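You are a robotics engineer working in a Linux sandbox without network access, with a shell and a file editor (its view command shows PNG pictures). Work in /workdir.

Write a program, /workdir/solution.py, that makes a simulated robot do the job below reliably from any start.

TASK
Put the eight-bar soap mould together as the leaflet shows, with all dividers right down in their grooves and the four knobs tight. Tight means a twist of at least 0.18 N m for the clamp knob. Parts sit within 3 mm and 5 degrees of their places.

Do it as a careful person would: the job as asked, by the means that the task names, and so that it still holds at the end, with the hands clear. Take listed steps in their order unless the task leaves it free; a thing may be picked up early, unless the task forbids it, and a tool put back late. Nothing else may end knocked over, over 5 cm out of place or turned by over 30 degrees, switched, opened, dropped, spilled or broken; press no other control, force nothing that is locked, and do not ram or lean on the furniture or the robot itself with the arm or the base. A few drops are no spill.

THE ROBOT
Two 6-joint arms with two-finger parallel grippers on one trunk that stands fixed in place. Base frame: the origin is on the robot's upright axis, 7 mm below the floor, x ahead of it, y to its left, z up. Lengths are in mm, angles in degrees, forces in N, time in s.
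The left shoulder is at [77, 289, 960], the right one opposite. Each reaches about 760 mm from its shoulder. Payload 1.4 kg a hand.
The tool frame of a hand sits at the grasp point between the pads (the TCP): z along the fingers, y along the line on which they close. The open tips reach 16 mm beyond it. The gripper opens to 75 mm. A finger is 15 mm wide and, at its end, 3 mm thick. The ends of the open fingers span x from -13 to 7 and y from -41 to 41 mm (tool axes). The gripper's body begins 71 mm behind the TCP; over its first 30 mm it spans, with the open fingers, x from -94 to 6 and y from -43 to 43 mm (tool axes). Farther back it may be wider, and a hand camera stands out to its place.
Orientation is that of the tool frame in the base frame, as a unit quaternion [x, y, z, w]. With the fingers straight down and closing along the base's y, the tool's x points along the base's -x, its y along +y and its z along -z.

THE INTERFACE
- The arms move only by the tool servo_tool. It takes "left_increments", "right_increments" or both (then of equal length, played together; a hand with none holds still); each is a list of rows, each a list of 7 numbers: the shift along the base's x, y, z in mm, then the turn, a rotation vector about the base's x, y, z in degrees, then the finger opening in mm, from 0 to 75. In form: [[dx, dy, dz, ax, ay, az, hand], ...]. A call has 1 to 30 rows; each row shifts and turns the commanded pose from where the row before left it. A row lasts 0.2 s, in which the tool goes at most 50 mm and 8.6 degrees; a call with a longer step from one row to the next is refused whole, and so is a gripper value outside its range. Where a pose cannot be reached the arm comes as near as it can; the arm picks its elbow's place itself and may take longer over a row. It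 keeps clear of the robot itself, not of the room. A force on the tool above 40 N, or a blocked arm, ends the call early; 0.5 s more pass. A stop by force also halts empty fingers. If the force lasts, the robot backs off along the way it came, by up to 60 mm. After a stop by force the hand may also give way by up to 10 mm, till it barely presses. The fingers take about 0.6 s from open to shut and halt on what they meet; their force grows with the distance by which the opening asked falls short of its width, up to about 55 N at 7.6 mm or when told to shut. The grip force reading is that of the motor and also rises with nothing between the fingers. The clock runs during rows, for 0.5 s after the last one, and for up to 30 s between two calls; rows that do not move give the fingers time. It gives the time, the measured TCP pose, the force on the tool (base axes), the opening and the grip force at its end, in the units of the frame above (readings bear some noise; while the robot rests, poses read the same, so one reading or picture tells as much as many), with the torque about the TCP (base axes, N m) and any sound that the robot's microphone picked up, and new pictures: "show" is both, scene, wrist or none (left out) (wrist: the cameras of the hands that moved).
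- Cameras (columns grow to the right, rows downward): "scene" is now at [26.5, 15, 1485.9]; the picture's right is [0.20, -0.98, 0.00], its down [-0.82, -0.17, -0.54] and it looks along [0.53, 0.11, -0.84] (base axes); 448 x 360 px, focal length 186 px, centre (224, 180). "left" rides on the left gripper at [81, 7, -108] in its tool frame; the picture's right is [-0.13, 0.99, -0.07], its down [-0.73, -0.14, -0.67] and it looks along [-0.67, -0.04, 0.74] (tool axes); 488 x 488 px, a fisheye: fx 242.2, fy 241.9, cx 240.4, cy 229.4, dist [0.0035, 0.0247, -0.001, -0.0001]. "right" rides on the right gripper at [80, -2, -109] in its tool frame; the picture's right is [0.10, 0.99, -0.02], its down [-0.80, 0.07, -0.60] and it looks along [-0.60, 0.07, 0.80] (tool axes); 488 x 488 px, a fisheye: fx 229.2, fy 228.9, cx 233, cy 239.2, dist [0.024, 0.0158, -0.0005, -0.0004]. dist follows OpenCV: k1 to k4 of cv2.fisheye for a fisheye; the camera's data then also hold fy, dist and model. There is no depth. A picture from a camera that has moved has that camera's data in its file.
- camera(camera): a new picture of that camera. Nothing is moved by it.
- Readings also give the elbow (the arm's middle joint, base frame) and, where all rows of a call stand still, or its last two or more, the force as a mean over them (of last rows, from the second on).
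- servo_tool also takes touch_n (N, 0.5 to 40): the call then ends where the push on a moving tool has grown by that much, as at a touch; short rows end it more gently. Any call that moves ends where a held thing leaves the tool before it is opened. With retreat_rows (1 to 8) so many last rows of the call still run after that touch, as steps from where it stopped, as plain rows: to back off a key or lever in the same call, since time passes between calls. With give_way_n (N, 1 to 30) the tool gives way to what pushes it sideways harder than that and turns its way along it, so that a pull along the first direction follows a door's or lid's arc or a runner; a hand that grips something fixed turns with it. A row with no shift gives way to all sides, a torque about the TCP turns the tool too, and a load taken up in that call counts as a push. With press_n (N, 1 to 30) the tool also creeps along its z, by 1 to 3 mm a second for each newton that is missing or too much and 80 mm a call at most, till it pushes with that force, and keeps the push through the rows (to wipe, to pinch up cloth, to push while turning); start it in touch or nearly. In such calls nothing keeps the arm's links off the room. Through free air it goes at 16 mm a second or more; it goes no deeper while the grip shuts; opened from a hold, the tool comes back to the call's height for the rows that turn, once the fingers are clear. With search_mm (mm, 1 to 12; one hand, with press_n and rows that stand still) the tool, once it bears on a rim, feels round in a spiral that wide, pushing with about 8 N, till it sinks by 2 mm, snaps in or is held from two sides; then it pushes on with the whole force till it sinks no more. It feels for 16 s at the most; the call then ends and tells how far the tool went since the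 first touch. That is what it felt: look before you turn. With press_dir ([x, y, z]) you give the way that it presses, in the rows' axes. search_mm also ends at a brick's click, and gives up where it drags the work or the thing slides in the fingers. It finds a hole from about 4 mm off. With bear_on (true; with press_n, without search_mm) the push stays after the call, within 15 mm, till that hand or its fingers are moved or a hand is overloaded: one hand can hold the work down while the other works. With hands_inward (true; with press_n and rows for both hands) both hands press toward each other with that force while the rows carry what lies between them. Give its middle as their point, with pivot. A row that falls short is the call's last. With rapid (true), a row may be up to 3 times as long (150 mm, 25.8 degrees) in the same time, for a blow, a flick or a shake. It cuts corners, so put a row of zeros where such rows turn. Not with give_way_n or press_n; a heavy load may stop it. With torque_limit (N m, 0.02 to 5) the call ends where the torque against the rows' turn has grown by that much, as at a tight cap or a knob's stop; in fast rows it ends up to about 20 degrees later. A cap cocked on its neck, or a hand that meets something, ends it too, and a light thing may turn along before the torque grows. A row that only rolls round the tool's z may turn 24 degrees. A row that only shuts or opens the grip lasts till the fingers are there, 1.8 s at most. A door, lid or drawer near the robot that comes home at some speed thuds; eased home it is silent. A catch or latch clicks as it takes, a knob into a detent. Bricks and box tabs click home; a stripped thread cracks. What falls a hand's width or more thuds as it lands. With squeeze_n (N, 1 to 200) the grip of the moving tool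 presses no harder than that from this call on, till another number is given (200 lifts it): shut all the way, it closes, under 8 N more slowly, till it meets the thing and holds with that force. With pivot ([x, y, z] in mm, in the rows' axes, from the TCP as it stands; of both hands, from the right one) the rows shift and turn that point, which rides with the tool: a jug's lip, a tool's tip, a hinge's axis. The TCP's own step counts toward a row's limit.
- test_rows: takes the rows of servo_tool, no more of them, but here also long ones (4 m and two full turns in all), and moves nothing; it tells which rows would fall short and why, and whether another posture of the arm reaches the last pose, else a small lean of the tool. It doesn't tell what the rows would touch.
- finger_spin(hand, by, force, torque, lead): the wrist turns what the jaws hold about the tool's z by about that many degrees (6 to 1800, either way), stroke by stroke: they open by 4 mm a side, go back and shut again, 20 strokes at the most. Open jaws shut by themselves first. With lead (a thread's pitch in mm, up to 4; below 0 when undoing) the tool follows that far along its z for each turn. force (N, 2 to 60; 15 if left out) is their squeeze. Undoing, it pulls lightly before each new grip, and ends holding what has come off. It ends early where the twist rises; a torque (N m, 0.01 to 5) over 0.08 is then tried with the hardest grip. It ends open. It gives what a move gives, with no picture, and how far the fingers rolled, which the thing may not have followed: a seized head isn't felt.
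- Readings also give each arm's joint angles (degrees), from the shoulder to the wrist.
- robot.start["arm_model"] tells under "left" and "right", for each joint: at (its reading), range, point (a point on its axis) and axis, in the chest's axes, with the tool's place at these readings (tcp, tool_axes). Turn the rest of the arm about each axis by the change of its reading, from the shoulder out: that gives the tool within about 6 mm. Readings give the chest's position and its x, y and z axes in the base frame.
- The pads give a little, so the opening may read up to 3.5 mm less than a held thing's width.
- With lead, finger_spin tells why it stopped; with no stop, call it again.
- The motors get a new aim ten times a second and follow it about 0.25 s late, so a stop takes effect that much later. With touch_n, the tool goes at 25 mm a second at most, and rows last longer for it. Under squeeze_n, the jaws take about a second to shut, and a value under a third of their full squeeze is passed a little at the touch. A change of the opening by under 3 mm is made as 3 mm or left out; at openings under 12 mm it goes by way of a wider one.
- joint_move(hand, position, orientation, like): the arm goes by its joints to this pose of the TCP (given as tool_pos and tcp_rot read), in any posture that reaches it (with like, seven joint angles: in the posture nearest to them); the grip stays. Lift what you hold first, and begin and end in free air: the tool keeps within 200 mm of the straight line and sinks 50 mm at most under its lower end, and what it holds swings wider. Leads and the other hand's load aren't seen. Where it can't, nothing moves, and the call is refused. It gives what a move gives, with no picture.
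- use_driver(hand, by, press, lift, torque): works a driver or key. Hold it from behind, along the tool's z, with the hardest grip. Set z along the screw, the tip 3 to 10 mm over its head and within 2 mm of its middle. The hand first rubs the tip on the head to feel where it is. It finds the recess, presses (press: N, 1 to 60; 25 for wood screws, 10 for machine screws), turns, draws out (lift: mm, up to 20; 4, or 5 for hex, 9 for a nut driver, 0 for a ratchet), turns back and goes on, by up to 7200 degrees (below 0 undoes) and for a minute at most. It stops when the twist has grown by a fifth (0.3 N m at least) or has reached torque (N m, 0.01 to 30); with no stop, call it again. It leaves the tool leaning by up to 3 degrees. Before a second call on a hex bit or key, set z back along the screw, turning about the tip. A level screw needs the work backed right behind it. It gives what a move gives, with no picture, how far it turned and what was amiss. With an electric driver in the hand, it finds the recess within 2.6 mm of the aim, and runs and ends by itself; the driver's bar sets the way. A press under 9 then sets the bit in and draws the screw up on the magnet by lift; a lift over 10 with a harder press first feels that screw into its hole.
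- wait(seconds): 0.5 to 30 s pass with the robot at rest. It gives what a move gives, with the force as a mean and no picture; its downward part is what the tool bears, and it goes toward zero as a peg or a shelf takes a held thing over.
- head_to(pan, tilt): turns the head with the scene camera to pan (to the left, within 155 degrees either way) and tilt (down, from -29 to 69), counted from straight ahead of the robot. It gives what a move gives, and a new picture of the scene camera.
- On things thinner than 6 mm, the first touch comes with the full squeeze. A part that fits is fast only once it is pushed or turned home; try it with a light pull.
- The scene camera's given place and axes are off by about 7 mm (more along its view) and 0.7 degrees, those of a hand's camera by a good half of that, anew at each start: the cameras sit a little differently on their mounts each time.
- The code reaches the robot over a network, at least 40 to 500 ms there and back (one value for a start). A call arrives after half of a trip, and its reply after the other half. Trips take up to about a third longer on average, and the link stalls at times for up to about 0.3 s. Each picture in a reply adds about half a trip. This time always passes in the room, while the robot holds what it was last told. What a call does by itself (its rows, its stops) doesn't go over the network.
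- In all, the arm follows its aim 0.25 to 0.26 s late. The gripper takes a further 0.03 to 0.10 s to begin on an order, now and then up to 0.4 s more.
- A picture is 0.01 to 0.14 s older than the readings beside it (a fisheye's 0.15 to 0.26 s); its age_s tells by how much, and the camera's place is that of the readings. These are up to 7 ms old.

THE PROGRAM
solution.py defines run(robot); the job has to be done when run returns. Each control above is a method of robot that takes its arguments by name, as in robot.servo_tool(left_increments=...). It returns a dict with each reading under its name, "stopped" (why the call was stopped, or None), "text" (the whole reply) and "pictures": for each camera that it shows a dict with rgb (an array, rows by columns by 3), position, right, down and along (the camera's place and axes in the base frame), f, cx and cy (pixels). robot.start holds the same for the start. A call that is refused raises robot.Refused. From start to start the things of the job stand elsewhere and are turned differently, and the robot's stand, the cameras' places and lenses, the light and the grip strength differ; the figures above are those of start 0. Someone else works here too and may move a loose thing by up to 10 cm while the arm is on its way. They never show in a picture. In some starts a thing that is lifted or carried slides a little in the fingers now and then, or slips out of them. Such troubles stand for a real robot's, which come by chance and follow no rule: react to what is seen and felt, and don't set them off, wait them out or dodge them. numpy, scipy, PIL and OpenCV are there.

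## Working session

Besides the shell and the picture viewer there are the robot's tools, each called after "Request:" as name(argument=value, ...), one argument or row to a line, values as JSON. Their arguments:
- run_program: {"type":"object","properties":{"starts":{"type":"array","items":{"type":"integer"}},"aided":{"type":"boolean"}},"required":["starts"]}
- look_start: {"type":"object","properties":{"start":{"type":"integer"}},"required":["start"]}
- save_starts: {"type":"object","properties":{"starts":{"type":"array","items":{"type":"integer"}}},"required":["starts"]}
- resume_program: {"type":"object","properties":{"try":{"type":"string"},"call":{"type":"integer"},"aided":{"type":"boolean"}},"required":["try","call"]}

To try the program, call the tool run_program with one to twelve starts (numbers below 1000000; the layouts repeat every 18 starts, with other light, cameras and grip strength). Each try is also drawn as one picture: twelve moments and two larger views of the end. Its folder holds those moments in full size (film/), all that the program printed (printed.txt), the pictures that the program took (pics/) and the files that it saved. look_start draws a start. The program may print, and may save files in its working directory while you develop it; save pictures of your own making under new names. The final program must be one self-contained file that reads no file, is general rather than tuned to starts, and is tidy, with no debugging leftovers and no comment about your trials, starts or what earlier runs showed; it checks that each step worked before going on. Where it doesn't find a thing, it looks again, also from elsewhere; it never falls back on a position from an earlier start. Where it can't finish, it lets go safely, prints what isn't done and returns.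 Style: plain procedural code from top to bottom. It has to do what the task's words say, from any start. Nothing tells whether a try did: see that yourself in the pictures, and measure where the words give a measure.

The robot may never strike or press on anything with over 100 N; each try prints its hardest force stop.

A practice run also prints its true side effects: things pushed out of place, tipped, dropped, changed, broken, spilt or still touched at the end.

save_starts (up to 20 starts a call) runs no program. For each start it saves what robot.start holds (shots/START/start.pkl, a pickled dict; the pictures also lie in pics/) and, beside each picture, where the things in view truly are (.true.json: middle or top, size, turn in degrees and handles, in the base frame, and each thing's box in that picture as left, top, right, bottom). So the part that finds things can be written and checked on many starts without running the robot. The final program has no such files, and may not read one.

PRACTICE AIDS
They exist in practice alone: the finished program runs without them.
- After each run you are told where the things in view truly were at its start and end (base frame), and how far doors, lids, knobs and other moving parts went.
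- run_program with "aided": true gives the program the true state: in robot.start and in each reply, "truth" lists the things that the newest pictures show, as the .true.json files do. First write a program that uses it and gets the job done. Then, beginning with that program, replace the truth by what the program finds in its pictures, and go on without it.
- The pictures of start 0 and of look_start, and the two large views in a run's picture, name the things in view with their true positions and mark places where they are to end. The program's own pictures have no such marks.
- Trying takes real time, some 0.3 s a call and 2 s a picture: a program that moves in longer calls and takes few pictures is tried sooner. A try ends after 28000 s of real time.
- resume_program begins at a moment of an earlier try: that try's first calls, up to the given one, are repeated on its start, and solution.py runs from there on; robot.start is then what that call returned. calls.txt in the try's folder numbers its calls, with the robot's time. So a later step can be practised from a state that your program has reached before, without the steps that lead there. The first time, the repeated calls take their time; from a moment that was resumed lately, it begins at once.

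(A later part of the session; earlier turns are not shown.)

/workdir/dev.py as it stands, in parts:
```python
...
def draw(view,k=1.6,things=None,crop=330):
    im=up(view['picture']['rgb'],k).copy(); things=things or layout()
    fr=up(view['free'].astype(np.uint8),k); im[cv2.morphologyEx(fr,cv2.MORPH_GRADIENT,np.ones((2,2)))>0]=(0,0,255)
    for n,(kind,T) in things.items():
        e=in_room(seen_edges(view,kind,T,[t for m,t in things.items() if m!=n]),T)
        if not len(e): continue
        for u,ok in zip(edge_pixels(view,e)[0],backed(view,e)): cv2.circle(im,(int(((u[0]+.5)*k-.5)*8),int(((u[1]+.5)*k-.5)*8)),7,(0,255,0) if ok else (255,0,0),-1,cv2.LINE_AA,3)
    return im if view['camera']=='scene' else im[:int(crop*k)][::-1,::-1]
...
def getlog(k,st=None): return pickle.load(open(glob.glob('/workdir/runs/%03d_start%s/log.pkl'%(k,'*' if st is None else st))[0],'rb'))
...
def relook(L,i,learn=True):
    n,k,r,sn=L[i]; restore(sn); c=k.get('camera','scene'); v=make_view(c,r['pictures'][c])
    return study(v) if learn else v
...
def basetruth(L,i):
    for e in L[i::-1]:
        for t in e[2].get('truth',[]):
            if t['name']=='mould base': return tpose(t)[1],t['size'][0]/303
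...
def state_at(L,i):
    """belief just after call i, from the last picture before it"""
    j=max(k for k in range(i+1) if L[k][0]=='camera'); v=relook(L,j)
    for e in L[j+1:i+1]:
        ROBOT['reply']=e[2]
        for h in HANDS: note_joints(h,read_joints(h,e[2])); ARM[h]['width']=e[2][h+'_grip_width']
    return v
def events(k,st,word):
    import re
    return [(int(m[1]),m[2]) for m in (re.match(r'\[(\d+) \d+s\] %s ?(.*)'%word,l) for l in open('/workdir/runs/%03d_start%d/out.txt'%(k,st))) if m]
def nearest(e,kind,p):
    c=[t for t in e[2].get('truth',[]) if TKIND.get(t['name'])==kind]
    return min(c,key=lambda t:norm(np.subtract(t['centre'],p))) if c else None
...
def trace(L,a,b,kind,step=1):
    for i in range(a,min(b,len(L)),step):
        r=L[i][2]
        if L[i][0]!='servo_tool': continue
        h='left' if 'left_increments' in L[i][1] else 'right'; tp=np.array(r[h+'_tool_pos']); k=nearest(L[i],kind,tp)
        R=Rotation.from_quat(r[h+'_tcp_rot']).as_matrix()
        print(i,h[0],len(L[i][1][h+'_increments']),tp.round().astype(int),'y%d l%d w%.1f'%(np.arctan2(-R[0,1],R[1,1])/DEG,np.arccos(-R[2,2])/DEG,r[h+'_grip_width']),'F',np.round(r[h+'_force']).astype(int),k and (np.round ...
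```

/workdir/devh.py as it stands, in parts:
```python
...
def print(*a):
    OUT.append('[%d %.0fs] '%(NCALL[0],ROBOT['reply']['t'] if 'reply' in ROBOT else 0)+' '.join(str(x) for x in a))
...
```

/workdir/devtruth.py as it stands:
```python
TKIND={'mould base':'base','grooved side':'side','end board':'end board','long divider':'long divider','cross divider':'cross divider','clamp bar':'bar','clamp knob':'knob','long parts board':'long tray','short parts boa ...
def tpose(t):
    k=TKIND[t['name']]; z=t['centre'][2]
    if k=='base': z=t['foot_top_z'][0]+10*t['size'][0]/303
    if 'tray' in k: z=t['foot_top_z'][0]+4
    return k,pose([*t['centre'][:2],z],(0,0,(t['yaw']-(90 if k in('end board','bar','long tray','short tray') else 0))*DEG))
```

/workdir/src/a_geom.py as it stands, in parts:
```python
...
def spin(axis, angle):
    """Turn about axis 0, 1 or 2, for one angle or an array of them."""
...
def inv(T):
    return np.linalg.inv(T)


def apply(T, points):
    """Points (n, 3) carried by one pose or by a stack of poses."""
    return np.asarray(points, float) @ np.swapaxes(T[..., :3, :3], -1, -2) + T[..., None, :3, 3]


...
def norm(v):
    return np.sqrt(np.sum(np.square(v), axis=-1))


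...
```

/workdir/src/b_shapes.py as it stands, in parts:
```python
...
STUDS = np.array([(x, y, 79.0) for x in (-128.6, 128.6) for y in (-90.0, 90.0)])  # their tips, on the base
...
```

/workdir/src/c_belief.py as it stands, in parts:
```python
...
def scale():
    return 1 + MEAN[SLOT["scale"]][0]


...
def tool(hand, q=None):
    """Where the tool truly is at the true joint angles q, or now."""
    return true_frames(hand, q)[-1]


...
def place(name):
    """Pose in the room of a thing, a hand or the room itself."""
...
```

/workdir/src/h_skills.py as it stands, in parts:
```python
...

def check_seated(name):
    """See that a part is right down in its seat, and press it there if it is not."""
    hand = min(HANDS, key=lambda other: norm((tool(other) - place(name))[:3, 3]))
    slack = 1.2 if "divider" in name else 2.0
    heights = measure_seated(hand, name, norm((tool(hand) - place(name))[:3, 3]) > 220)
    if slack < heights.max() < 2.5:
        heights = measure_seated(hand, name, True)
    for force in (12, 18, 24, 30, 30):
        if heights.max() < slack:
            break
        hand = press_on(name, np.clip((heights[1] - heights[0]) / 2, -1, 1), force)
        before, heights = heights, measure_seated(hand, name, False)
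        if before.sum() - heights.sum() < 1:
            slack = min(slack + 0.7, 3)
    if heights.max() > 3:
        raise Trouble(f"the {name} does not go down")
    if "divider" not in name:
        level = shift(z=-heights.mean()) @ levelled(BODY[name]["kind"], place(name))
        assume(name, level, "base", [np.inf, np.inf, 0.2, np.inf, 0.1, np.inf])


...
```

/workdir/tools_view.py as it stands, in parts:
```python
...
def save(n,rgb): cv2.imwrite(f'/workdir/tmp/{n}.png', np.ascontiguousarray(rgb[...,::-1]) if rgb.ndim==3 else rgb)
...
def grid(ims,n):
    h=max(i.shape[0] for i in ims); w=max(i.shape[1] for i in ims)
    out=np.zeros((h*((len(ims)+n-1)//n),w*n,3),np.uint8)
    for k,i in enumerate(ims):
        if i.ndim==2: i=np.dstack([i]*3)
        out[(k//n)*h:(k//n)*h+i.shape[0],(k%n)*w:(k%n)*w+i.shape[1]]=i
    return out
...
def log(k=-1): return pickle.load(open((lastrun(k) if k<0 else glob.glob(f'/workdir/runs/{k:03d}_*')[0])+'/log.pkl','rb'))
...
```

```bash
cd /workdir && python lg.py 15 0 655 704 lm | cut -c1-220 | sed 's/#\([0-9]*\) \([lr]\) .*\(kn[0-9]:[^ ]*\) held/#\1 \2 \3 held/'; python - <<'E'
from dev import *
L=getlog(15,0)
trace(L,660,690,'knob')
B,s=basetruth(L,680); print(apply(B,STUDS*s),s)
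E
```

```text
    #655 r bae:0.54/257 si1:0.70/106 lor:0.84/109 ba2:0.60/181 cr1:0.90/86 cr2:0.86/111 cr3:0.88/85 kn1:0.51/70
655/1349s take K3 l
    #658 l bae:0.68/130 ba2:0.54/133 kn1:0.48/71 kn4:0.48/64 kn3:0.70/73
    #660 l bae:0.65/74 ba2:0.68/92 kn3:0.68/73
    #668 l kn3:0.47/45 held [-1.3 1.4 10.6 -6.1 -14.7 -44.5] w29.0
668/1382s seat_part l K3
    #672 l kn3:0.91/45 held [2.4 -2.5 8. -5.3 -12.6 -44.5] w28.9
    #675 l kn3:0.80/44 held [2.4 -2.4 8.1 -5.4 -12.7 -44.5] w28.8 f
    #678 l kn3:0.91/45 held [2.5 -2.4 8.1 -5.4 -12.8 -44.5] w28.8 m[2.2 2.2] [16.1 16.1] f
    #680 l kn3:0.91/45 held [2.4 -2.4 8.1 -5.5 -12.8 -44.5] w28.8 m[2.1 2.1] [16.3 16.3]
    #682 l kn3:0.87/45 held [2.5 -2.4 8.1 -5.5 -12.8 -44.4] w28.8
    #684 l kn3:0.87/45 held [2.5 -2.4 8. -5.5 -12.8 -44.4] w28.8 f
    #686 l kn3:0.89/44 held [2.5 -2.4 8.1 -5.5 -12.8 -44.4] w28.8 m[5.4 5.4] [16.3 16.3] f
    #688 l kn3:0.93/45 held [2.5 -2.4 8.1 -5.5 -12.9 -44.4] w28.8 m[5.4 5.4] [16.5 16.5]
689/1434s inspect_load l
    #691 l kn3:0.84/44 held [2.5 -2.4 8.1 -5.5 -12.8 -44.4] w28.8 f
    #693 l kn3:0.87/45 held [2.5 -2.4 8.1 -5.6 -12.8 -44.4] w28.8 m[3. 3.] [16.6 16.6] f
    #695 l kn3:0.84/44 held [2.4 -2.3 8.1 -5.6 -12.9 -44.4] w28.8 m[3.4 3.4] [16.6 16.6]
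    #697 l kn3:0.84/45 held [2.4 -2.3 8.1 -5.6 -12.8 -44.4] w28.8
    #699 l kn3:0.80/45 held [2.4 -2.3 8.1 -5.6 -12.8 -44.3] w28.8 f
    #701 l kn3:0.89/45 held [2.5 -2.4 8.1 -5.7 -12.9 -44.3] w28.8 m[5.7 5.7] [16.3 16.3] f
    #703 l kn3:0.84/45 held [2.5 -2.4 8.1 -5.7 -12.8 -44.4] w28.8 m[5.5 5.5] [16.6 16.6]
703/1473s Trouble: the Kdid not go in m[5.2 5.2] [16.3 16.3]
661 l 11 [ 313 -142  792] y-48 l13 w46.0 F [ 1 -2  0] ([308, -156, 757], 26, 7)
662 l 11 [ 312 -141  789] y-48 l13 w46.0 F [ 0  0 -1] ([308, -156, 757], 26, 7)
663 l 11 [ 312 -144  794] y-48 l13 w46.0 F [-1  2  1] ([308, -156, 757], 26, 7)
664 l 8 [ 311 -142  768] y-48 l13 w46.0 F [-1  1  0] ([308, -156, 757], 26, 7)
665 l 11 [ 312 -142  768] y-48 l13 w46.0 F [0 0 1] ([308, -156, 757], 26, 7)
666 l 8 [ 312 -142  768] y-48 l13 w29.0 F [0 1 0] ([308, -152, 757], 25, 9)
667 l 11 [ 311 -138  827] y-48 l13 w29.0 F [ 1  0 -2] ([306, -149, 816], 25, 9)
669 l 5 [ 308 -131  867] y-48 l14 w29.0 F [ 3 -5  0] ([303, -143, 856], 25, 10)
670 l 14 [504 203 939] y-10 l11 w28.9 F [ 0  0 -1] ([502, 199, 931], 62, 6)
671 l 4 [513 202 899] y-10 l8 w28.9 F [-4  0  0] ([512, 198, 889], 62, 3)
673 l 8 [516 199 868] y-11 l10 w28.9 F [2 0 1] ([515, 198, 860], 62, 5)
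674 l 11 [514 200 856] y-10 l9 w28.8 F [-1  1  0] ([512, 198, 847], 62, 4)
676 l 11 [513 199 858] y-10 l9 w28.8 F [ 4 -1  0] ([512, 198, 850], 62, 4)
677 l 30 [515 199 853] y-10 l10 w28.8 F [-1  0  4] ([513, 196, 845], 62, 5)
679 l 30 [515 199 853] y-10 l10 w28.8 F [-1  0  3] ([513, 196, 845], 62, 5)
681 l 4 [514 200 858] y-10 l9 w28.8 F [-4  1 -1] ([512, 197, 849], 61, 4)
683 l 11 [512 199 856] y-10 l9 w28.8 F [-1  1  0] ([510, 196, 848], 62, 4)
685 l 30 [518 200 853] y-10 l10 w28.8 F [-3  2  1] ([516, 197, 845], 62, 6)
687 l 30 [517 199 853] y-10 l10 w28.8 F [-5  1  4] ([517, 197, 845], 62, 6)
689 l 4 [515 198 863] y-11 l9 w28.8 F [ 3  0 -2] ([513, 196, 854], 62, 5)
[[328.57 191.38 836.  ]
 [508.46 197.66 836.  ]
 [337.54 -65.66 836.  ]
 [517.43 -59.38 836.  ]] 1.0
```

```bash
cd /workdir && python - <<'E'
from dev import *
L=getlog(15,0)
ims=[]
for i in (668,672,675,596):
    v=relook(L,i); print(i,{k:(round(b[0],2),b[1]) for k,b in v['backing'].items()}); ims.append(draw(v,1.3,crop=400))
save('a',grid(ims,2))
E
```

```text
668 {'base': (np.float64(0.69), 62), 'side 1': (np.float64(0.62), 13), 'long divider': (np.float64(0.85), 20), 'bar 2': (np.float64(0.66), 123), 'side 2': (np.float64(0.91), 35), 'end board 1': (np.float64(0.72), 32), 'knob 1': (np.float64(0.61), 71), 'knob 2': (np.float64(0.29), 59), 'knob 4': (np.float64(0.12), 24), 'knob 3': (np.float64(0.4), 45)}
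672 {'base': (np.float64(0.64), 129), 'bar 1': (np.float64(0.7), 107), 'side 1': (np.float64(0.57), 181), 'long divider': (np.float64(0.91), 125), 'bar 2': (np.float64(0.52), 67), 'end board 1': (np.float64(0.9), 21), 'cross divider 1': (np.float64(0.73), 77), 'cross divider 2': (np.float64(0.88), 88), 'cross divider 3': (np.float64(0.85), 89), 'end board 2': (np.float64(0.77), 31), 'knob 3': (np.float64(0.91), 45)}
675 {'base': (np.float64(0.78), 127), 'bar 1': (np.float64(0.57), 94), 'side 1': (np.float64(0.67), 187), 'long divider': (np.float64(0.97), 93), 'bar 2': (np.float64(0.44), 50), 'cross divider 1': (np.float64(0.88), 32), 'cross divider 2': (np.float64(0.74), 82), 'cross divider 3': (np.float64(0.73), 89), 'end board 2': (np.float64(0.7), 30), 'knob 3': (np.float64(0.8), 45)}
596 {'base': (np.float64(0.79), 185), 'bar 1': (np.float64(0.82), 108), 'side 1': (np.float64(0.76), 178), 'long divider': (np.float64(0.92), 135), 'bar 2': (np.float64(0.86), 130), 'side 2': (np.float64(0.4), 15), 'cross divider 1': (np.float64(0.89), 133), 'cross divider 2': (np.float64(0.84), 135), 'cross divider 3': (np.float64(0.96), 92), 'end board 2': (np.float64(0.75), 65), 'knob 2': (np.float64(0.8), 44)}
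```

View /workdir/tmp/a.png

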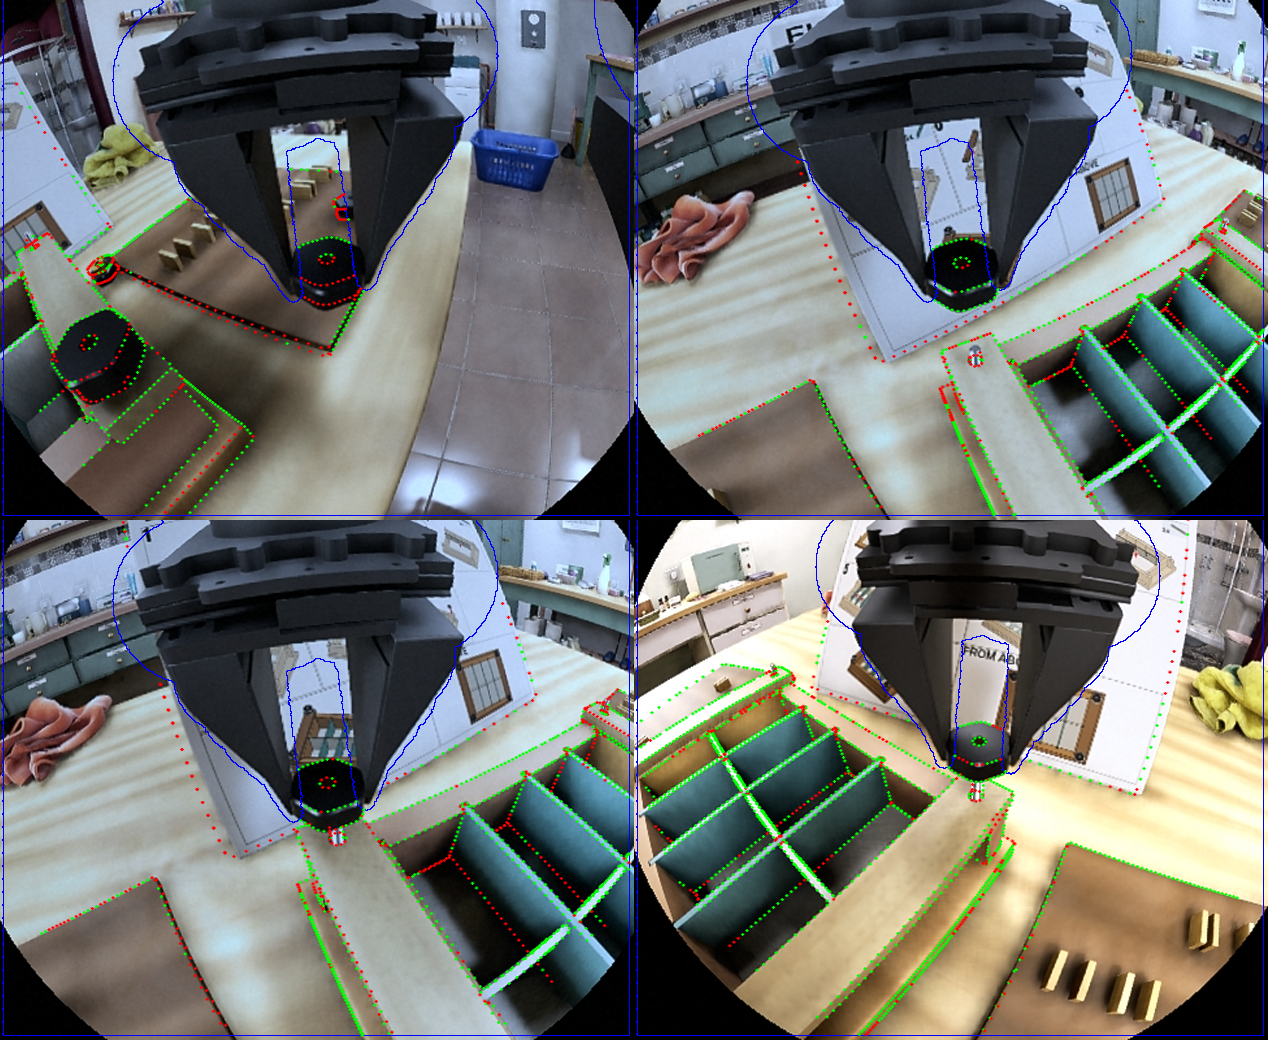

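```bash
cd /workdir && cat src/g_plan.py; grep -n "def hand_pose" -A8 src/a_geom.py; grep -n "^def shows" -B8 -A12 src/d_vision.py
```

```text
# ---------------------------------------------------------------- choosing hands and grips

def make_seats():
    """Where each part belongs on the base, in the leaflet's order."""
    def seat(x, y, z, degrees):
        return pose((x, y, z), (0, 0, degrees * DEG))

    return {"side": [seat(0, -90, 32.5, 0), seat(0, 90, 32.5, 180)],
            "end board": [seat(113.4, 0, 32.5, 90), seat(-113.4, 0, 32.5, -90)],
            "long divider": [seat(0, 0, 32.2, 0)],
            "cross divider": [seat(x, 0, 32.2, 90) for x in (-54.7, 0, 54.7)],
            "bar": [seat(x, 0, 60, 90) for x in (-128.6, 128.6)],
            "knob": [seat(x, y, 74, 0) for x, y, _ in STUDS]}


SEATS = make_seats()
ENTRY = {"side": 69, "end board": 45, "long divider": 45, "cross divider": 45, "bar": 24, "knob": 14}  # over the seat
WEIGHT = {"side": 1.4, "end board": 0.6, "long divider": 0.4, "cross divider": 0.3, "bar": 0.9, "knob": 0.1}  # about N


def seat_pose(seat, base=None):
    scaled = seat.copy()
    scaled[:3, 3] *= scale()
    return (place("base") if base is None else base) @ scaled


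def seated(kind):
    return [name for name in NAMES[kind] if name in BODY and BODY[name]["parent"] == "base"]


def free_seats(kind):
    return [seat for seat in SEATS[kind] if not any(np.allclose(BODY[name]["seat"], seat) for name in seated(kind))]


def twins(kind):
    """The turns that leave a part looking the same."""
    if kind == "knob":
        return spin(2, np.arange(24) * 15 * DEG)
    axes = {"side": [1], "end board": [1], "bar": [0, 1, 2]}.get(kind, [2])
    return np.array([np.eye(4)] + [spin(axis, np.pi) for axis in axes])


def grips(kind, all_faces):
    """Tool poses in a part's axes from which it can be held, and how awkward each one is."""
    half = SHAPE[kind]["half"] * scale()
    faces, places, yaws, leans = [0, 180, 90, -90], np.linspace(-0.75, 0.75, 11) * half[0], [0, 180], range(-16, 41, 8)
    if kind == "knob":
        faces, places, yaws = faces[:2], [0], [0, 90, 180, 270] if all_faces else yaws
        leans = range(-56, 57, 8) if all_faces else range(-24, 41, 8)
    poses, costs = [], []
    for roll in faces if all_faces else faces[:1]:
        height = half[1 if roll % 180 else 2]
        deepest = min(26 * scale(), 2 * height - (4 if kind == "knob" else 1))
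        depths = [deepest, 15] if deepest > 20 else [deepest, 8] if deepest > 12 else [deepest]
        for depth, x, yaw, lean in itertools.product(depths, places, np.radians(yaws), np.radians(leans)):
            tips = 16 * np.cos(lean) + max(6 * np.sin(lean), -4 * np.sin(lean))
            poses.append(spin(0, roll * DEG) @ hand_pose((x, 0, height - depth + tips), yaw, lean))
            costs.append((WEIGHT[kind] * x / 45) ** 2 + abs(x) / 100 + lean ** 2 + 1.5 * (depth < deepest))
    ends = apply(inv(np.array(poses)), half * [(-1, 0, 1), (1, 0, 1)])
    unseen = np.any(ends[..., 0] - 81 > 0.15 * (ends[..., 2] + 108), 1)
    return np.array(poses), np.array(costs) + 0.7 * unseen * (kind in ("end board", "cross divider"))


def grip_width(kind, grip):
    half = SHAPE[kind]["half"] * scale()
    return 2 * half[np.argmax(np.abs(grip[..., :3, 1]), -1) * (kind != "knob")]


def strain(hand, poses, rise=0.0):
    """How near the joints come to their limits at these tool poses and rise mm above them; inf: out of reach."""
    room = np.minimum(reach(hand, poses)[1], reach(hand, raised(poses, rise))[1]) / DEG
    return np.where(room > 3, (np.maximum(14 - room, 0) / 8) ** 2, np.inf)


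def finger_room(poses, openings, boxes):
    """Least gap between the boxes and a hand at each pose and opening."""
    middles = HAND_BALLS[:, :3] + np.multiply.outer(openings / 2, np.outer(HAND_BALLS[:, 4], (0, 1, 0)))
    radii = HAND_BALLS[:, 3] + np.clip(HAND_BALLS[:, 3] - 8, 0, 4)
    return clearance(apply(poses, middles), radii, boxes, 6.0)


def access(hand, name, spots, held, rise, slack=4.0):
    """Cost of each grip on the part at each spot, coming from above with slack mm beside each finger."""
    poses = spots[:, None] @ held
    slant = poses[..., 2, 2] + 1
    cost = np.where(slant < 0.55, strain(hand, poses, rise) + (8 * np.maximum(slant - 0.25, 0)) ** 2, np.inf)
    able = np.isfinite(cost)
    if able.any():
        openings = np.broadcast_to(grip_width(BODY[name]["kind"], held), able.shape)[able] + 2 * slack
        boxes = solids([name])
        room = finger_room(shift(z=3) @ poses[able], openings, boxes)
        cost[able] += np.where(room > -3.5, 0.3 * np.maximum(3 - room, 0) ** 2, np.inf)
    return cost


def resting_spots(name):
    """Poses on the mould at which a part may be stood down for a new grip."""
    kind = BODY[name]["kind"]
    if "divider" in kind:
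        return np.zeros((0, 4, 4))
    floor = {"bar": 55, "knob": 65}.get(kind, LINER[2])
    across = (-128.6, 128.6) if kind == "knob" else (-55, 0, 55)
    spots = np.array([seat_pose(pose((x, y, floor + SHAPE[kind]["half"][2]), (0, 0, yaw * DEG)))
                      for x in across for y in (-35, 35) for yaw in range(0, 360, 20)])
    middles, radii = thing_balls(name)
    return spots[clearance(apply(shift(z=8) @ spots, middles), radii, solids([name])) > 6]


def meeting_spots(all_faces):
    """Poses over the mould at which a part may pass from hand to hand."""
    rolls = range(0, 360, 45) if all_faces else [0]
    return np.array([shift(x, y, bench() + z) @ spin(2, yaw * DEG) @ spin(0, roll * DEG)
                     for x, y, z in ((350, 0, 170), (420, 0, 170), (380, 70, 170), (380, -70, 170), (370, 0, 240))
                     for yaw in range(0, 360, 30) for roll in rolls])


def hands_apart(kind, held):
    """For each pair of grips, the gap between two hands that hold the part so."""
    bulk = HAND_BALLS[(HAND_BALLS[:, 3] > 12) & (np.abs(HAND_BALLS[:, 1]) != 10), :4]
    tips = [(x, y, z, 1) for x, z in ((0, 12), (-8, 0)) for y in (-17, 17)] if kind == "knob" else [(0, 0, 8, 12), (-10, 0, -12, 20)]
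    bulk = np.vstack([bulk, tips, [(-15, 0, -40, 28), (-45, 0, -45, 28), (-72, 0, -58, 24)]])
    middles, radii = np.float32(apply(held, bulk[:, :3])), np.float32(bulk[:, 3])
    return np.array([ball_gap(middles, radii, one, radii) for one in middles])


def reach_cost(base, holds):
    """How hard the seats are to reach with the base at that pose, given the grips for each kind."""
    total = 0.0
    for kind, (held, awkward) in holds.items():
        for seat in SEATS[kind]:
            poses = (seat_pose(seat, base) @ twins(kind))[:, None] @ held
            upright = poses[..., 2, 2] < -0.7
            costs = [strain(hand, poses[upright], ENTRY[kind] * scale() + 20) for hand in HANDS]
            if kind == "knob":
                total += 0.5 / (0.02 + np.isfinite(costs).mean(1).max())
            else:
                total += min(30, (costs + np.broadcast_to(awkward, upright.shape)[upright]).min())
    return total


def better_stand():
    """Where to draw the base so that the arms reach all of it; None if it is well placed."""
    base = place("base")
    holds = {kind: tuple(part[::3] for part in grips(kind, False)) for kind in ("side", "end board", "bar", "knob")}
    rim = np.vstack([frame_points(*(half_size("base")[:2] - 4)), lattice((-1, 1), (-1, 1), [0]) * (half_size("base") - 4)])
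    boxes = solids(family("base"))[1:]
    least = min(clearance(apply(base, rim), 4, boxes), 4)
    best, lowest = None, reach_cost(base, holds) - 8
    for x, y, degrees in itertools.product(range(0, -91, -15), (-20, 0, 20), (-16, -8, 0, 8, 16)):
        way = np.array([nudge(base, share * np.array([x, y, 0, 0, 0, degrees * DEG])) for share in (0.3, 0.65, 1)])
        cost = (x * x + y * y) / 30 ** 2 + (degrees / 10) ** 2
        if cost < lowest and clearance(apply(way, rim), 4, boxes).min() >= least - 1:
            cost += reach_cost(way[-1], holds)
            if cost < lowest:
                best, lowest = way[-1], cost
    return best


def seating_cost(hand, name, goals, held):
    """Cost of putting a part in its seat, for each of its twin poses there and each grip."""
    kind = BODY[name]["kind"]
    cost = access(hand, name, goals, held, ENTRY[kind] * scale() + 14, 5.0)
    if kind == "knob":
        for side in (-1, 1):
            cost += np.minimum(strain(hand, (goals @ spin(2, side * 35 * DEG))[:, None] @ held), 2)
    return cost


def taking_ways(name, held):
    """Poses into which the closing fingers may square a loose part, and what that costs with each grip."""
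    T, kind = place(name), BODY[name]["kind"]
    if kind == "knob":
        return T @ twins(kind), np.zeros((1, len(held)))
    lean = np.arctan2(T[2, 1], T[2, 2])
    skews = np.array([0, 10, 20] if 25 * DEG < abs(lean) < 78 * DEG else [0]) * DEG
    rim = shift(z=half_size(name)[2] - 8)
    costs = np.outer((skews / 0.2) ** 2, np.where(held[:, 2, 2] < -0.5, 1, 1000))
    costs += (len(skews) > 1) * np.minimum((held[:, 0, 3] / 15) ** 2, 8)  # what it leans on stands near its ends
    return T @ rim @ spin(0, -np.sign(lean) * skews) @ inv(rim), costs


def next_step(name, seats, whim, detours):
    """The next thing to do to get a part to one of the seats, with the cost of the whole way.

    whim adds chance to the choice of grips; with detours the part may be stood down or handed over on its way.
    """
    kind, holder = BODY[name]["kind"], BODY[name]["parent"]
    now = place(name) @ twins(kind)
    upward = tool(holder)[:3, 2] * -1 if holder in HANDS else UP
    set_place(name, now[np.argmax(now[:, :3, 2] @ upward - 1e-3 * np.arange(len(now)))], holder)
    all_faces = place(name)[:3, 2] @ upward < 0.5
    held, awkward = grips(kind, all_faces)
    awkward += whim * RNG.random(len(held))
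    if holder in HANDS:
        held, awkward = np.concatenate([held, [inv(place(name)) @ tool(holder)]]), np.r_[awkward, 50]
    goals = np.concatenate([seat_pose(seat) @ twins(kind) for seat in seats])
    starts, skewing = taking_ways(name, held)
    taking = {hand: access(hand, name, starts, held, 50) + awkward + skewing for hand in HANDS if holder not in HANDS}

    to_go, steps = {}, {}
    for hand in HANDS:
        cost = seating_cost(hand, name, goals, held)
        to_go[hand], steps[hand] = cost.min(0), [dict(do="seat", spot=goals[i]) for i in cost.argmin(0)]

    def first_step():
        if holder in HANDS:
            return dict(steps[holder][-1], hand=holder, cost=to_go[holder][-1])
        hand = min(HANDS, key=lambda h: (taking[h] + to_go[h]).min())
        total = taking[hand] + to_go[hand]
        i, j = np.unravel_index(total.argmin(), total.shape)
        return dict(do="take", hand=hand, grip=inv(place(name)) @ starts[i] @ held[j], cost=total[i, j],
                    then=steps[hand][j])

    def improve(hand, cost, step_for):
        for j in np.flatnonzero(cost < to_go[hand]):
            to_go[hand][j], steps[hand][j] = cost[j], step_for(j)

    if not detours:
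        return first_step()
    rests, meetings = resting_spots(name), meeting_spots(all_faces)
    resting = {hand: access(hand, name, rests, held, 70) for hand in HANDS}
    meeting = {hand: strain(hand, meetings[:, None] @ held) + strain(hand, meetings[:, None] @ held @ shift(z=-45))
               for hand in HANDS}
    apart = hands_apart(kind, held)
    crowding = np.where(apart > 10, (np.maximum(25 - apart, 0) / 10) ** 2, np.inf)
    for _ in range(3):
        for hand in HANDS:
            if len(rests):
                onward = np.min([(resting[h] + awkward + to_go[h]).min(1) for h in HANDS], 0)
                cost = resting[hand] + onward[:, None] + 5
                improve(hand, cost.min(0), lambda j: dict(do="rest", spot=rests[cost[:, j].argmin()]))
            for spot, mine, theirs in zip(meetings, meeting[hand], meeting[OTHER[hand]] + awkward + to_go[OTHER[hand]]):
                able = np.flatnonzero(np.isfinite(theirs))
                if len(able) and np.isfinite(mine).any():
                    cost = crowding[:, able] + theirs[able]
                    improve(hand, mine + cost.min(1) + 5,
                            lambda j: dict(do="pass", spot=spot, grip=held[able[cost[j].argmin()]]))
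    return first_step()
106:def hand_pose(p, yaw=0.0, lean=0.0):
107-    """Fingers down at p, the camera looking along yaw, the fingertips leaning ahead by lean."""
108-    return pose(p) @ spin(2, yaw) @ spin(1, np.pi - lean)
109-
110-
111-# ---------------------------------------------------------------- arm kinematics
112-# Joint angles count from the posture with the upper arm upright, the forearm ahead and the fingers down.
113-
114-JOINTS = [0, 1, 3, 4, 5, 6]  # the readings that stand for real joints
323-    return view
324-
325-
326-def glare(view, pixels):
327-    """Near 1 where overexposure spreads across edges."""
328-    return cv2.remap(view["glare"], np.float32(pixels)[None], None, cv2.INTER_LINEAR)[0]
329-
330-
331:def shows(view, name):
332-    """Whether a studied view bears out where a thing is, with all that rides on it."""
333-    backing = np.reshape([view["backing"][member] for member in family(name) if member in view["backing"]], (-1, 2))
334-    return backing[:, 0] @ backing[:, 1] >= enough(name) * (backing[:, 1].sum() + 8)
335-
336-
337-def enough(name):
338-    """The share of a thing's edges that must show; those of the black knobs are often faint."""
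339-    return 0.4 if "knob" in name else 0.48
```

```bash
cd /workdir && cat > t_kin.py <<'E'
from dev import *
import re
k=int(sys.argv[1])
for d in sorted(glob.glob('runs/%03d_start*'%k)):
    if not os.path.exists(d+'/log.pkl'): continue
    st=int(d.split('start')[1]); L=getlog(k,st); o=[]
    for i,s in events(k,st,'seat_part'):
        if 'knob' not in s: continue
        h=s.split()[0]; n=s[len(h)+1:]
        fs=[j for j,_ in events(k,st,'feel_down') if j>i]; end=min([j for j,_ in events(k,st,'let_go')+events(k,st,'Trouble') if j>i]+[99999])
        fs=[j for j in fs if j<end]
        if not fs: continue
        j=fs[0]; state_at(L,j); B,sc=basetruth(L,j); t=nearest(L[j],'knob',place(n)[:3,3]); S=apply(B,STUDS*sc); s0=S[norm(S-t['centre']).argmin()]
        Sb=apply(place('base'),STUDS*scale()); sb=Sb[norm(Sb-place(n)[:3,3]).argmin()]
        R=spin(2,np.arctan2(-tool(h)[0,1],tool(h)[1,1]))[:3,:3]
        err=((place(n)[:3,3]-sb)-(t['centre']-s0))@R
        o.append('%s#%d n%d err%s t%d z%.1f'%(h[0],j,len(fs),err.round(1),t['tilt'],(inv(place(n))@tool(h))[2,3]))
    print(st,' | '.join(o))
    o=[]
    for i,s in events(k,st,'tighten'):
        j=next((j for j in range(i,len(L)) if 'torque_limit' in L[j][1]),None)
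        if not j: continue
        h='left' if 'left_increments' in L[j][1] else 'right'; p=L[j][2][h+'_tool_pos']
        o.append('%s'%[int(nearest(L[m],'knob',p)['centre'][2]-nearest(L[i],'knob',p)['centre'][2]) for m in (j-2,j-1,j) if nearest(L[m],'knob',p)])
    print('    first grip dz',*o)
E
python t_kin.py 15
```

```text
0 r#449 n1 err[-0.1 -0.8  1.1] t2 z9.6 | r#596 n1 err[ 0.5 -0.   0.3] t1 z12.3 | l#676 n8 err[-3.2  0.3  1.3] t4 z8.1 | l#712 n8 err[-4.4  0.5  2.1] t4 z8.1 | r#783 n1 err[-0.7 -0.6  0.4] t1 z12.4 | l#926 n1 err[-1.4 -2.2  0.3] t2 z9.3 | l#1053 n1 err[-0.2 -1.4 -1. ] t4 z6.9
    first grip dz [0, 0, -1] [0, 10, 8] [77, 77, 77] [0, 0, 0] [0, 0, -1] [0, 0, -1]
10 l#353 n1 err[ 1.  -0.3 -1.8] t4 z10.8 | r#445 n1 err[2.  0.5 0.2] t3 z11.7 | l#557 n2 err[-1.   0.4 -1.8] t1 z11.9 | l#649 n2 err[ 1.2  1.9 -1.8] t2 z11.8
    first grip dz [0, 0, 0] [0, 0, 0] [0, 0, 0] [0, 0, 0]
12 l#544 n8 err[-0.8 -2.3 -0.6] t3 z9.4 | l#581 n9 err[-2.5  1.5  0.6] t5 z8.0 | l#651 n1 err[ 0.5  0.  -0.8] t2 z10.3 | l#781 n1 err[ 0.7 -1.7 -1.3] t3 z10.3 | l#947 n1 err[ 2.2 -0.2 -1.8] t1 z14.1
    first grip dz [0, 0, 0] [0, 0, 0] [0, 0, 0] [0, 0, 0]
13 l#371 n1 err[ 0.6  0.  -1.5] t1 z11.2
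    first grip dz [0, 0, 0] [0, 0, 0] [0, 0, 0] [0, 0, 0] [0, 0, 0]
14 r#587 n1 err[0.3 1.1 0.2] t2 z10.8 | l#695 n1 err[ 0.9  2.3 -1.6] t0 z9.8 | l#930 n1 err[ 0.5 -0.4 -2.1] t0 z14.2 | r#1051 n1 err[ 1.5  0.5 -0.6] t2 z11.6
    first grip dz [0, 0, -1] [0, 0, -1] [0, 0, 0] [0, 0, 0]
15 l#498 n1 err[-0.4  0.5 -1.1] t1 z9.4 | l#675 n1 err[-1.8  0.5  0.1] t3 z12.6 | l#787 n1 err[-1.8  1.4 -0.8] t1 z9.8 | l#936 n1 err[ 0.2 -0.6 -0.1] t0 z10.0
    first grip dz [0, 0, 0] [0, 0, 0] [0, 0, 0] [0, 0, 0]
16 l#505 n3 err[-0.5 -0.2  0.6] t4 z11.9 | r#693 n1 err[2.  0.9 0.4] t1 z12.9 | r#813 n8 err[-0.2 -0.4 -0.2] t3 z12.9 | r#866 n4 err[-2.5 -1.   0.8] t2 z13.6 | r#914 n9 err[-3.1 -0.6  0.4] t1 z10.1 | r#985 n4 err[-3.4  1.2  0.3] t1 z10.6
    first grip dz [0, 0, -1] [0, 0, -1]
17 
    first grip dz
5 r#562 n1 err[ 0.6 -0.4 -0.1] t2 z10.7 | l#707 n1 err[ 1.9  2.3 -2.3] t2 z7.1 | l#881 n1 err[ 2.2 -0.1 -2.4] t4 z13.5 | l#1050 n1 err[ 0.1  1.9 -0.8] t3 z12.4
    first grip dz [0, 0, 0] [0, 0, -1] [0, 0, -1] [0, 0, 0]
7 l#402 n1 err[ 0.2 -0.7 -1.9] t3 z13.0 | l#509 n1 err[-1.1 -0.8 -0.4] t3 z10.1 | l#642 n1 err[ 0.8  0.  -0.6] t2 z10.4 | l#782 n1 err[ 0.9  0.  -1.8] t5 z17.9
    first grip dz [0, 0, 0] [0, 0, 0] [0, 0, 0] [0, 0, 0]
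8 l#450 n8 err[-0.3 -2.8 -1.2] t3 z11.9 | l#489 n1 err[-1.5 -0.4 -0.5] t5 z10.9 | l#597 n1 err[-0.9 -0.2 -1.8] t5 z12.8 | l#695 n2 err[ 1.  -2.8 -0.8] t1 z8.0 | r#799 n1 err[0.9 0.5 0.5] t1 z9.9
    first grip dz [0, 0, -1] [0, 0, -1] [0, 0, -1] [0, 0, -1]
```

```bash
cd /workdir && python lg.py 15 5 0 560 | sed 's/check_seated/cs/g; s/seat_part/seat/g' | cut -c1-2500; python - <<'E'
from dev import *
L=getlog(15,5)
trace(L,380,413,'cross divider')
print(L[388][2]['text'].split('\n')[-2:])
E
```

```text
; 0/0s survey; 4/8s learn_arm r; 14/34s learn_arm l; 21/51s search_at 0.1; 29/65s search_at 0.1; 38/87s draw_base; 72/151s find_base_again; 76/158s take S1 l; 84/172s seat l S1; 101/211s cs S1; 102/211s take S2 l; 111/228s seat l S2; 126/262s cs S2; 127/262s take E1 r; 136/283s seat r E1; 151/315s cs E1; 152/315s press_on E1 0.9 12.0; 163/342s take E2 l; 173/361s seat l E2; 189/396s cs E2; 190/396s take L l; 199/413s seat l L; 218/458s cs L; 219/458s press_on L 1.0 12.0; 228/476s press_on L 0.8 18.0; 237/493s take X1 r; 246/512s seat r X1; 268/563s cs X1; 272/573s press_on X1 0.7 12.0; 281/591s take X2 r; 290/610s seat r X2; 309/652s cs X2; 313/662s press_on X2 -0.9 12.0; 322/680s press_on X2 0.2 18.0; 330/694s take X3 r; 340/721s hand_over r X3; 350/744s seat l X3; 372/798s cs X3; 373/798s press_on X3 -1.0 12.0; 387/827s press_on X3 -0.2 18.0 !!#388 7 (l hand): the held thing l the tool']; 388/830s Trouble: the arm was stopped on its way; 390/832s cs X3; 395/838s press_on X3 -1.0 12.0; 412/870s Trouble: the X3 is not in its seat; 414/873s search_for cross divider; 414/873s search_at 0.5; 422/885s take X3 l; 426/891s Trouble: the Xis not where it was; 430/898s search_for cross divider; 430/898s search_at 0.5; 438/910s take X3 l; 447/929s seat l X3; 461/959s cs X3; 462/959s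 take B1 l; 471/976s seat l B1; 487/1011s cs B1; 488/1011s press_on B1 -1.0 12.0; 499/1036s take B2 l; 508/1054s seat l B2; 522/1084s cs B2; 523/1084s press_on B2 1.0 12.0; 531/1100s press_on B2 1.0 18.0; 540/1116s recheck_dividers 1.0; 540/1116s take K1 r; 553/1146s seat r K1
380 l 2 [490 222 843] y-92 l9 w0.0 F [-2  1  2] ([443, 223, 795], -1, 15)
381 l 8 [488 222 892] y-91 l9 w0.0 F [ 0  0 -1] ([443, 223, 795], -1, 16)
382 l 2 [489 222 896] y-91 l9 w75.0 F [1 0 0] ([443, 223, 795], -1, 16)
384 l 15 [446 241 879] y-6 l25 w75.0 F [ 3 -1  0] ([443, 223, 795], -1, 16)
386 l 8 [472 209 838] y-14 l2 w75.0 F [-4  2  0] ([443, 223, 795], -1, 16)
388 l 19 [466 217 846] y-46 l1 w0.0 F [-2  1  0] ([443, 223, 795], -2, 16)
389 l 2 [466 217 846] y-46 l1 w0.0 F [1 0 0] ([443, 223, 795], -2, 16)
390 r 2 [ 254 -474  998] y-30 l13 w21.3 F [0 0 0] ([440, 117, 772], 179, 0)
392 l 10 [440 220 869] y-12 l18 w75.0 F [ 2 -2  0] ([443, 223, 795], -2, 16)
394 l 5 [454 200 848] y-17 l12 w75.0 F [-2  1  0] ([443, 223, 795], -2, 16)
396 l 13 [496 224 853] y-91 l1 w0.0 F [-3  1  0] ([443, 223, 795], -2, 16)
398 l 7 [497 226 845] y-90 l1 w0.0 F [ 2 -2 13] ([443, 223, 794], -1, 15)
399 l 11 [497 225 845] y-91 l0 w0.0 F [-1  1  6] ([443, 223, 794], -1, 15)
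400 l 11 [497 225 845] y-91 l0 w0.0 F [-1 -1 10] ([443, 223, 794], -1, 15)
401 l 11 [497 225 844] y-91 l0 w0.0 F [-2 -1 10] ([443, 223, 794], -1, 15)
402 l 17 [496 225 842] y-91 l0 w0.0 F [-4  0 25] ([443, 223, 794], -1, 15)
403 l 3 [496 226 845] y-91 l0 w0.0 F [-2 -1  5] ([443, 223, 794], -1, 15)
404 l 8 [495 229 895] y-91 l0 w0.0 F [-4  1 -1] ([443, 223, 794], -1, 16)
405 l 2 [495 228 897] y-91 l0 w74.7 F [ 0  1 -1] ([443, 223, 794], -1, 16)
407 l 14 [478 219 847] y-10 l3 w74.7 F [-1  0  1] ([443, 223, 794], -1, 16)
409 l 6 [430 237 878] y-8 l22 w74.7 F [4 0 0] ([443, 223, 794], -1, 16)
411 l 8 [449 190 848] y-21 l18 w74.7 F [-3  2 -1] ([443, 223, 794], -1, 16)
['head pan, tilt: [8.1, 56.0]', 'stopped in row 7 (left hand): the held thing left the tool; the commanded pose is now the measured one']
```

```bash
cd /workdir && cat > l.sh <<'E'
python lg.py "$@" | sed 's/check_seated/cs/g; s/seat_part/seat/g; s/[0-9]*\/[0-9]*s search_at 0.5; //g; s/\([0-9]*\)\/[0-9]*s /\1 /g; s/press_on/po/g; s/recheck_dividers/rd/g; s/Trouble: the/!/g'
E
chmod +x l.sh; ./l.sh 15 17 | cut -c1-3500; python - <<'E'
from dev import *
L=getlog(15,17)
trace(L,143,152,'end board');print()
trace(L,222,232,'end board');print()
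trace(L,416,427,'cross divider')
E
```

```text
; 0 survey; 4 learn_arm r; 12 learn_arm l; 19 search_at 0.1; 27 search_at 0.1; 36 draw_base; 80 find_base_again; 84 take S1 l; 94 seat l S1; 110 cs S1; 111 take S2 l; 121 seat l S2; 140 cs S2; 141 take E1 r; 151 ! fingers did not close on the E1; 155 search_for end board; 163 take E1 r; 174 seat r E1; 199 inspect_load r; 220 cs E1; 221 take E2 r; 230 rest r E2 !!#231 6 (r hand): the held thing l the tool']; 231 ! E2 slipped out of the fingers; 234 search_for end board; 243 take E2 l; 252 ! fingers did not get round the E2; 256 search_for end board; 265 take E2 l; 278 seat l E2; 303 cs E2; 304 po E2 0.2 12.0; 315 take L l; 327 seat l L; 359 cs L; 360 po L 1.0 12.0; 368 take X3 r; 380 seat r X3; 403 cs X3; 404 po X3 1.0 12.0; 415 take X1 r; 425 hand_over r X1 !!#426 10 (r hand): the held thing l the tool']; 426 ! X1 slipped out of the fingers; 429 search_for cross divider; 437 take X1 r; 447 hand_over r X1; 459 seat l X1; 476 cs X1; 479 po X1 -0.1 12.0; 490 take X2 r; 493 ! Xis not where it was; 495 search_for cross divider; 503 take X2 l; 514 ! fingers did not get round the X2; 518 search_for cross divider; 527 take X2 l; 539 ! fingers did not get round the X2; 543 search_for cross divider; 552 take X2 l; 563 ! fingers did not get round the X2; 567 search_for cross divider; 577 take X2 l; 593 seat l X2; 622 inspect_load l; 649 ! Xdid not go in; 653 seat l X2; 682 inspect_load l; 709 ! Xdid not go in; 713 put_away l; 713 ! arm does not reach that far; 716 put_away l; 716 ! arm does not reach that far; 719 put_away l; 719 ! arm does not reach that far; 722 put_away l; 722 ! arm does not reach that far; 725 put_away l; 725 ! arm does not reach that far; 728 put_away l; 728 ! arm does not reach that far; 731 put_away l; 731 ! arm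 does not reach that far; 734 Giving up: a Xcould not be put in; 735 put_away l; 737 Not done: 1 x cross divider; 737 Not done: 2 x bar; 737 Not done: 4 x knob; 737 real 3112 cpu 150
143 r 20 [510 -45 858] y19 l33 w75.0 F [-2 -2  1] ([509, -51, 769], 105, 0)
145 r 6 [512 -49 819] y19 l32 w27.5 F [0 0 1] ([509, -51, 769], 105, 0)
147 r 11 [510 -48 819] y18 l33 w27.5 F [1 1 1] ([509, -51, 769], 105, 0)
148 r 11 [509 -46 819] y19 l33 w27.5 F [-2 -1  0] ([509, -51, 769], 105, 0)
149 r 10 [508 -46 783] y19 l33 w27.5 F [-1  0  1] ([509, -51, 769], 105, 0)
150 r 11 [509 -45 781] y19 l32 w27.5 F [ 0  0 -2] ([509, -51, 769], 105, 0)
151 r 9 [510 -47 781] y19 l32 w20.8 F [0 0 1] ([509, -51, 769], 105, 0)

222 r 8 [497 -93 862] y18 l41 w75.0 F [2 2 0] ([519, -90, 769], 105, 0)
224 r 6 [497 -94 820] y19 l41 w23.0 F [0 0 2] ([519, -90, 769], 105, 0)
226 r 11 [495 -91 784] y18 l41 w23.0 F [0 1 1] ([519, -90, 769], 105, 0)
227 r 11 [499 -91 789] y18 l42 w23.0 F [ 1  1 -1] ([519, -90, 769], 105, 0)
228 r 7 [499 -91 789] y18 l42 w10.5 F [1 0 1] ([519, -89, 769], 104, 1)
229 r 11 [496 -91 848] y18 l41 w10.5 F [-1  0 -1] ([516, -90, 827], 104, 1)
231 r 8 [492  17 903] y43 l43 w0.0 F [-1  0  0] ([484, 68, 780], 91, 0)

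416 l 17 [253 475 991] y31 l13 w75.0 F [2 1 1] ([482, 123, 779], -179, 0)
417 r 14 [ 479 -179  856] y18 l40 w74.5 F [-2 -1  1] ([539, -167, 768], -165, 0)
419 r 6 [ 484 -181  819] y19 l40 w19.2 F [-1  0  2] ([539, -167, 768], -165, 0)
421 r 11 [ 481 -178  781] y19 l40 w19.2 F [ 0 -1  1] ([539, -167, 768], -165, 0)
422 r 11 [ 483 -178  784] y18 l41 w19.2 F [0 0 0] ([539, -167, 768], -165, 0)
423 r 7 [ 483 -179  784] y18 l41 w3.0 F [0 0 1] ([539, -166, 768], -166, 0)
424 r 11 [ 482 -179  844] y18 l41 w3.0 F [-1 -1 -2] ([537, -166, 827], -166, 0)
426 r 14 [387 -71 904] y81 l37 w0.0 F [1 1 0] ([427, -48, 749], -117, 90)
```

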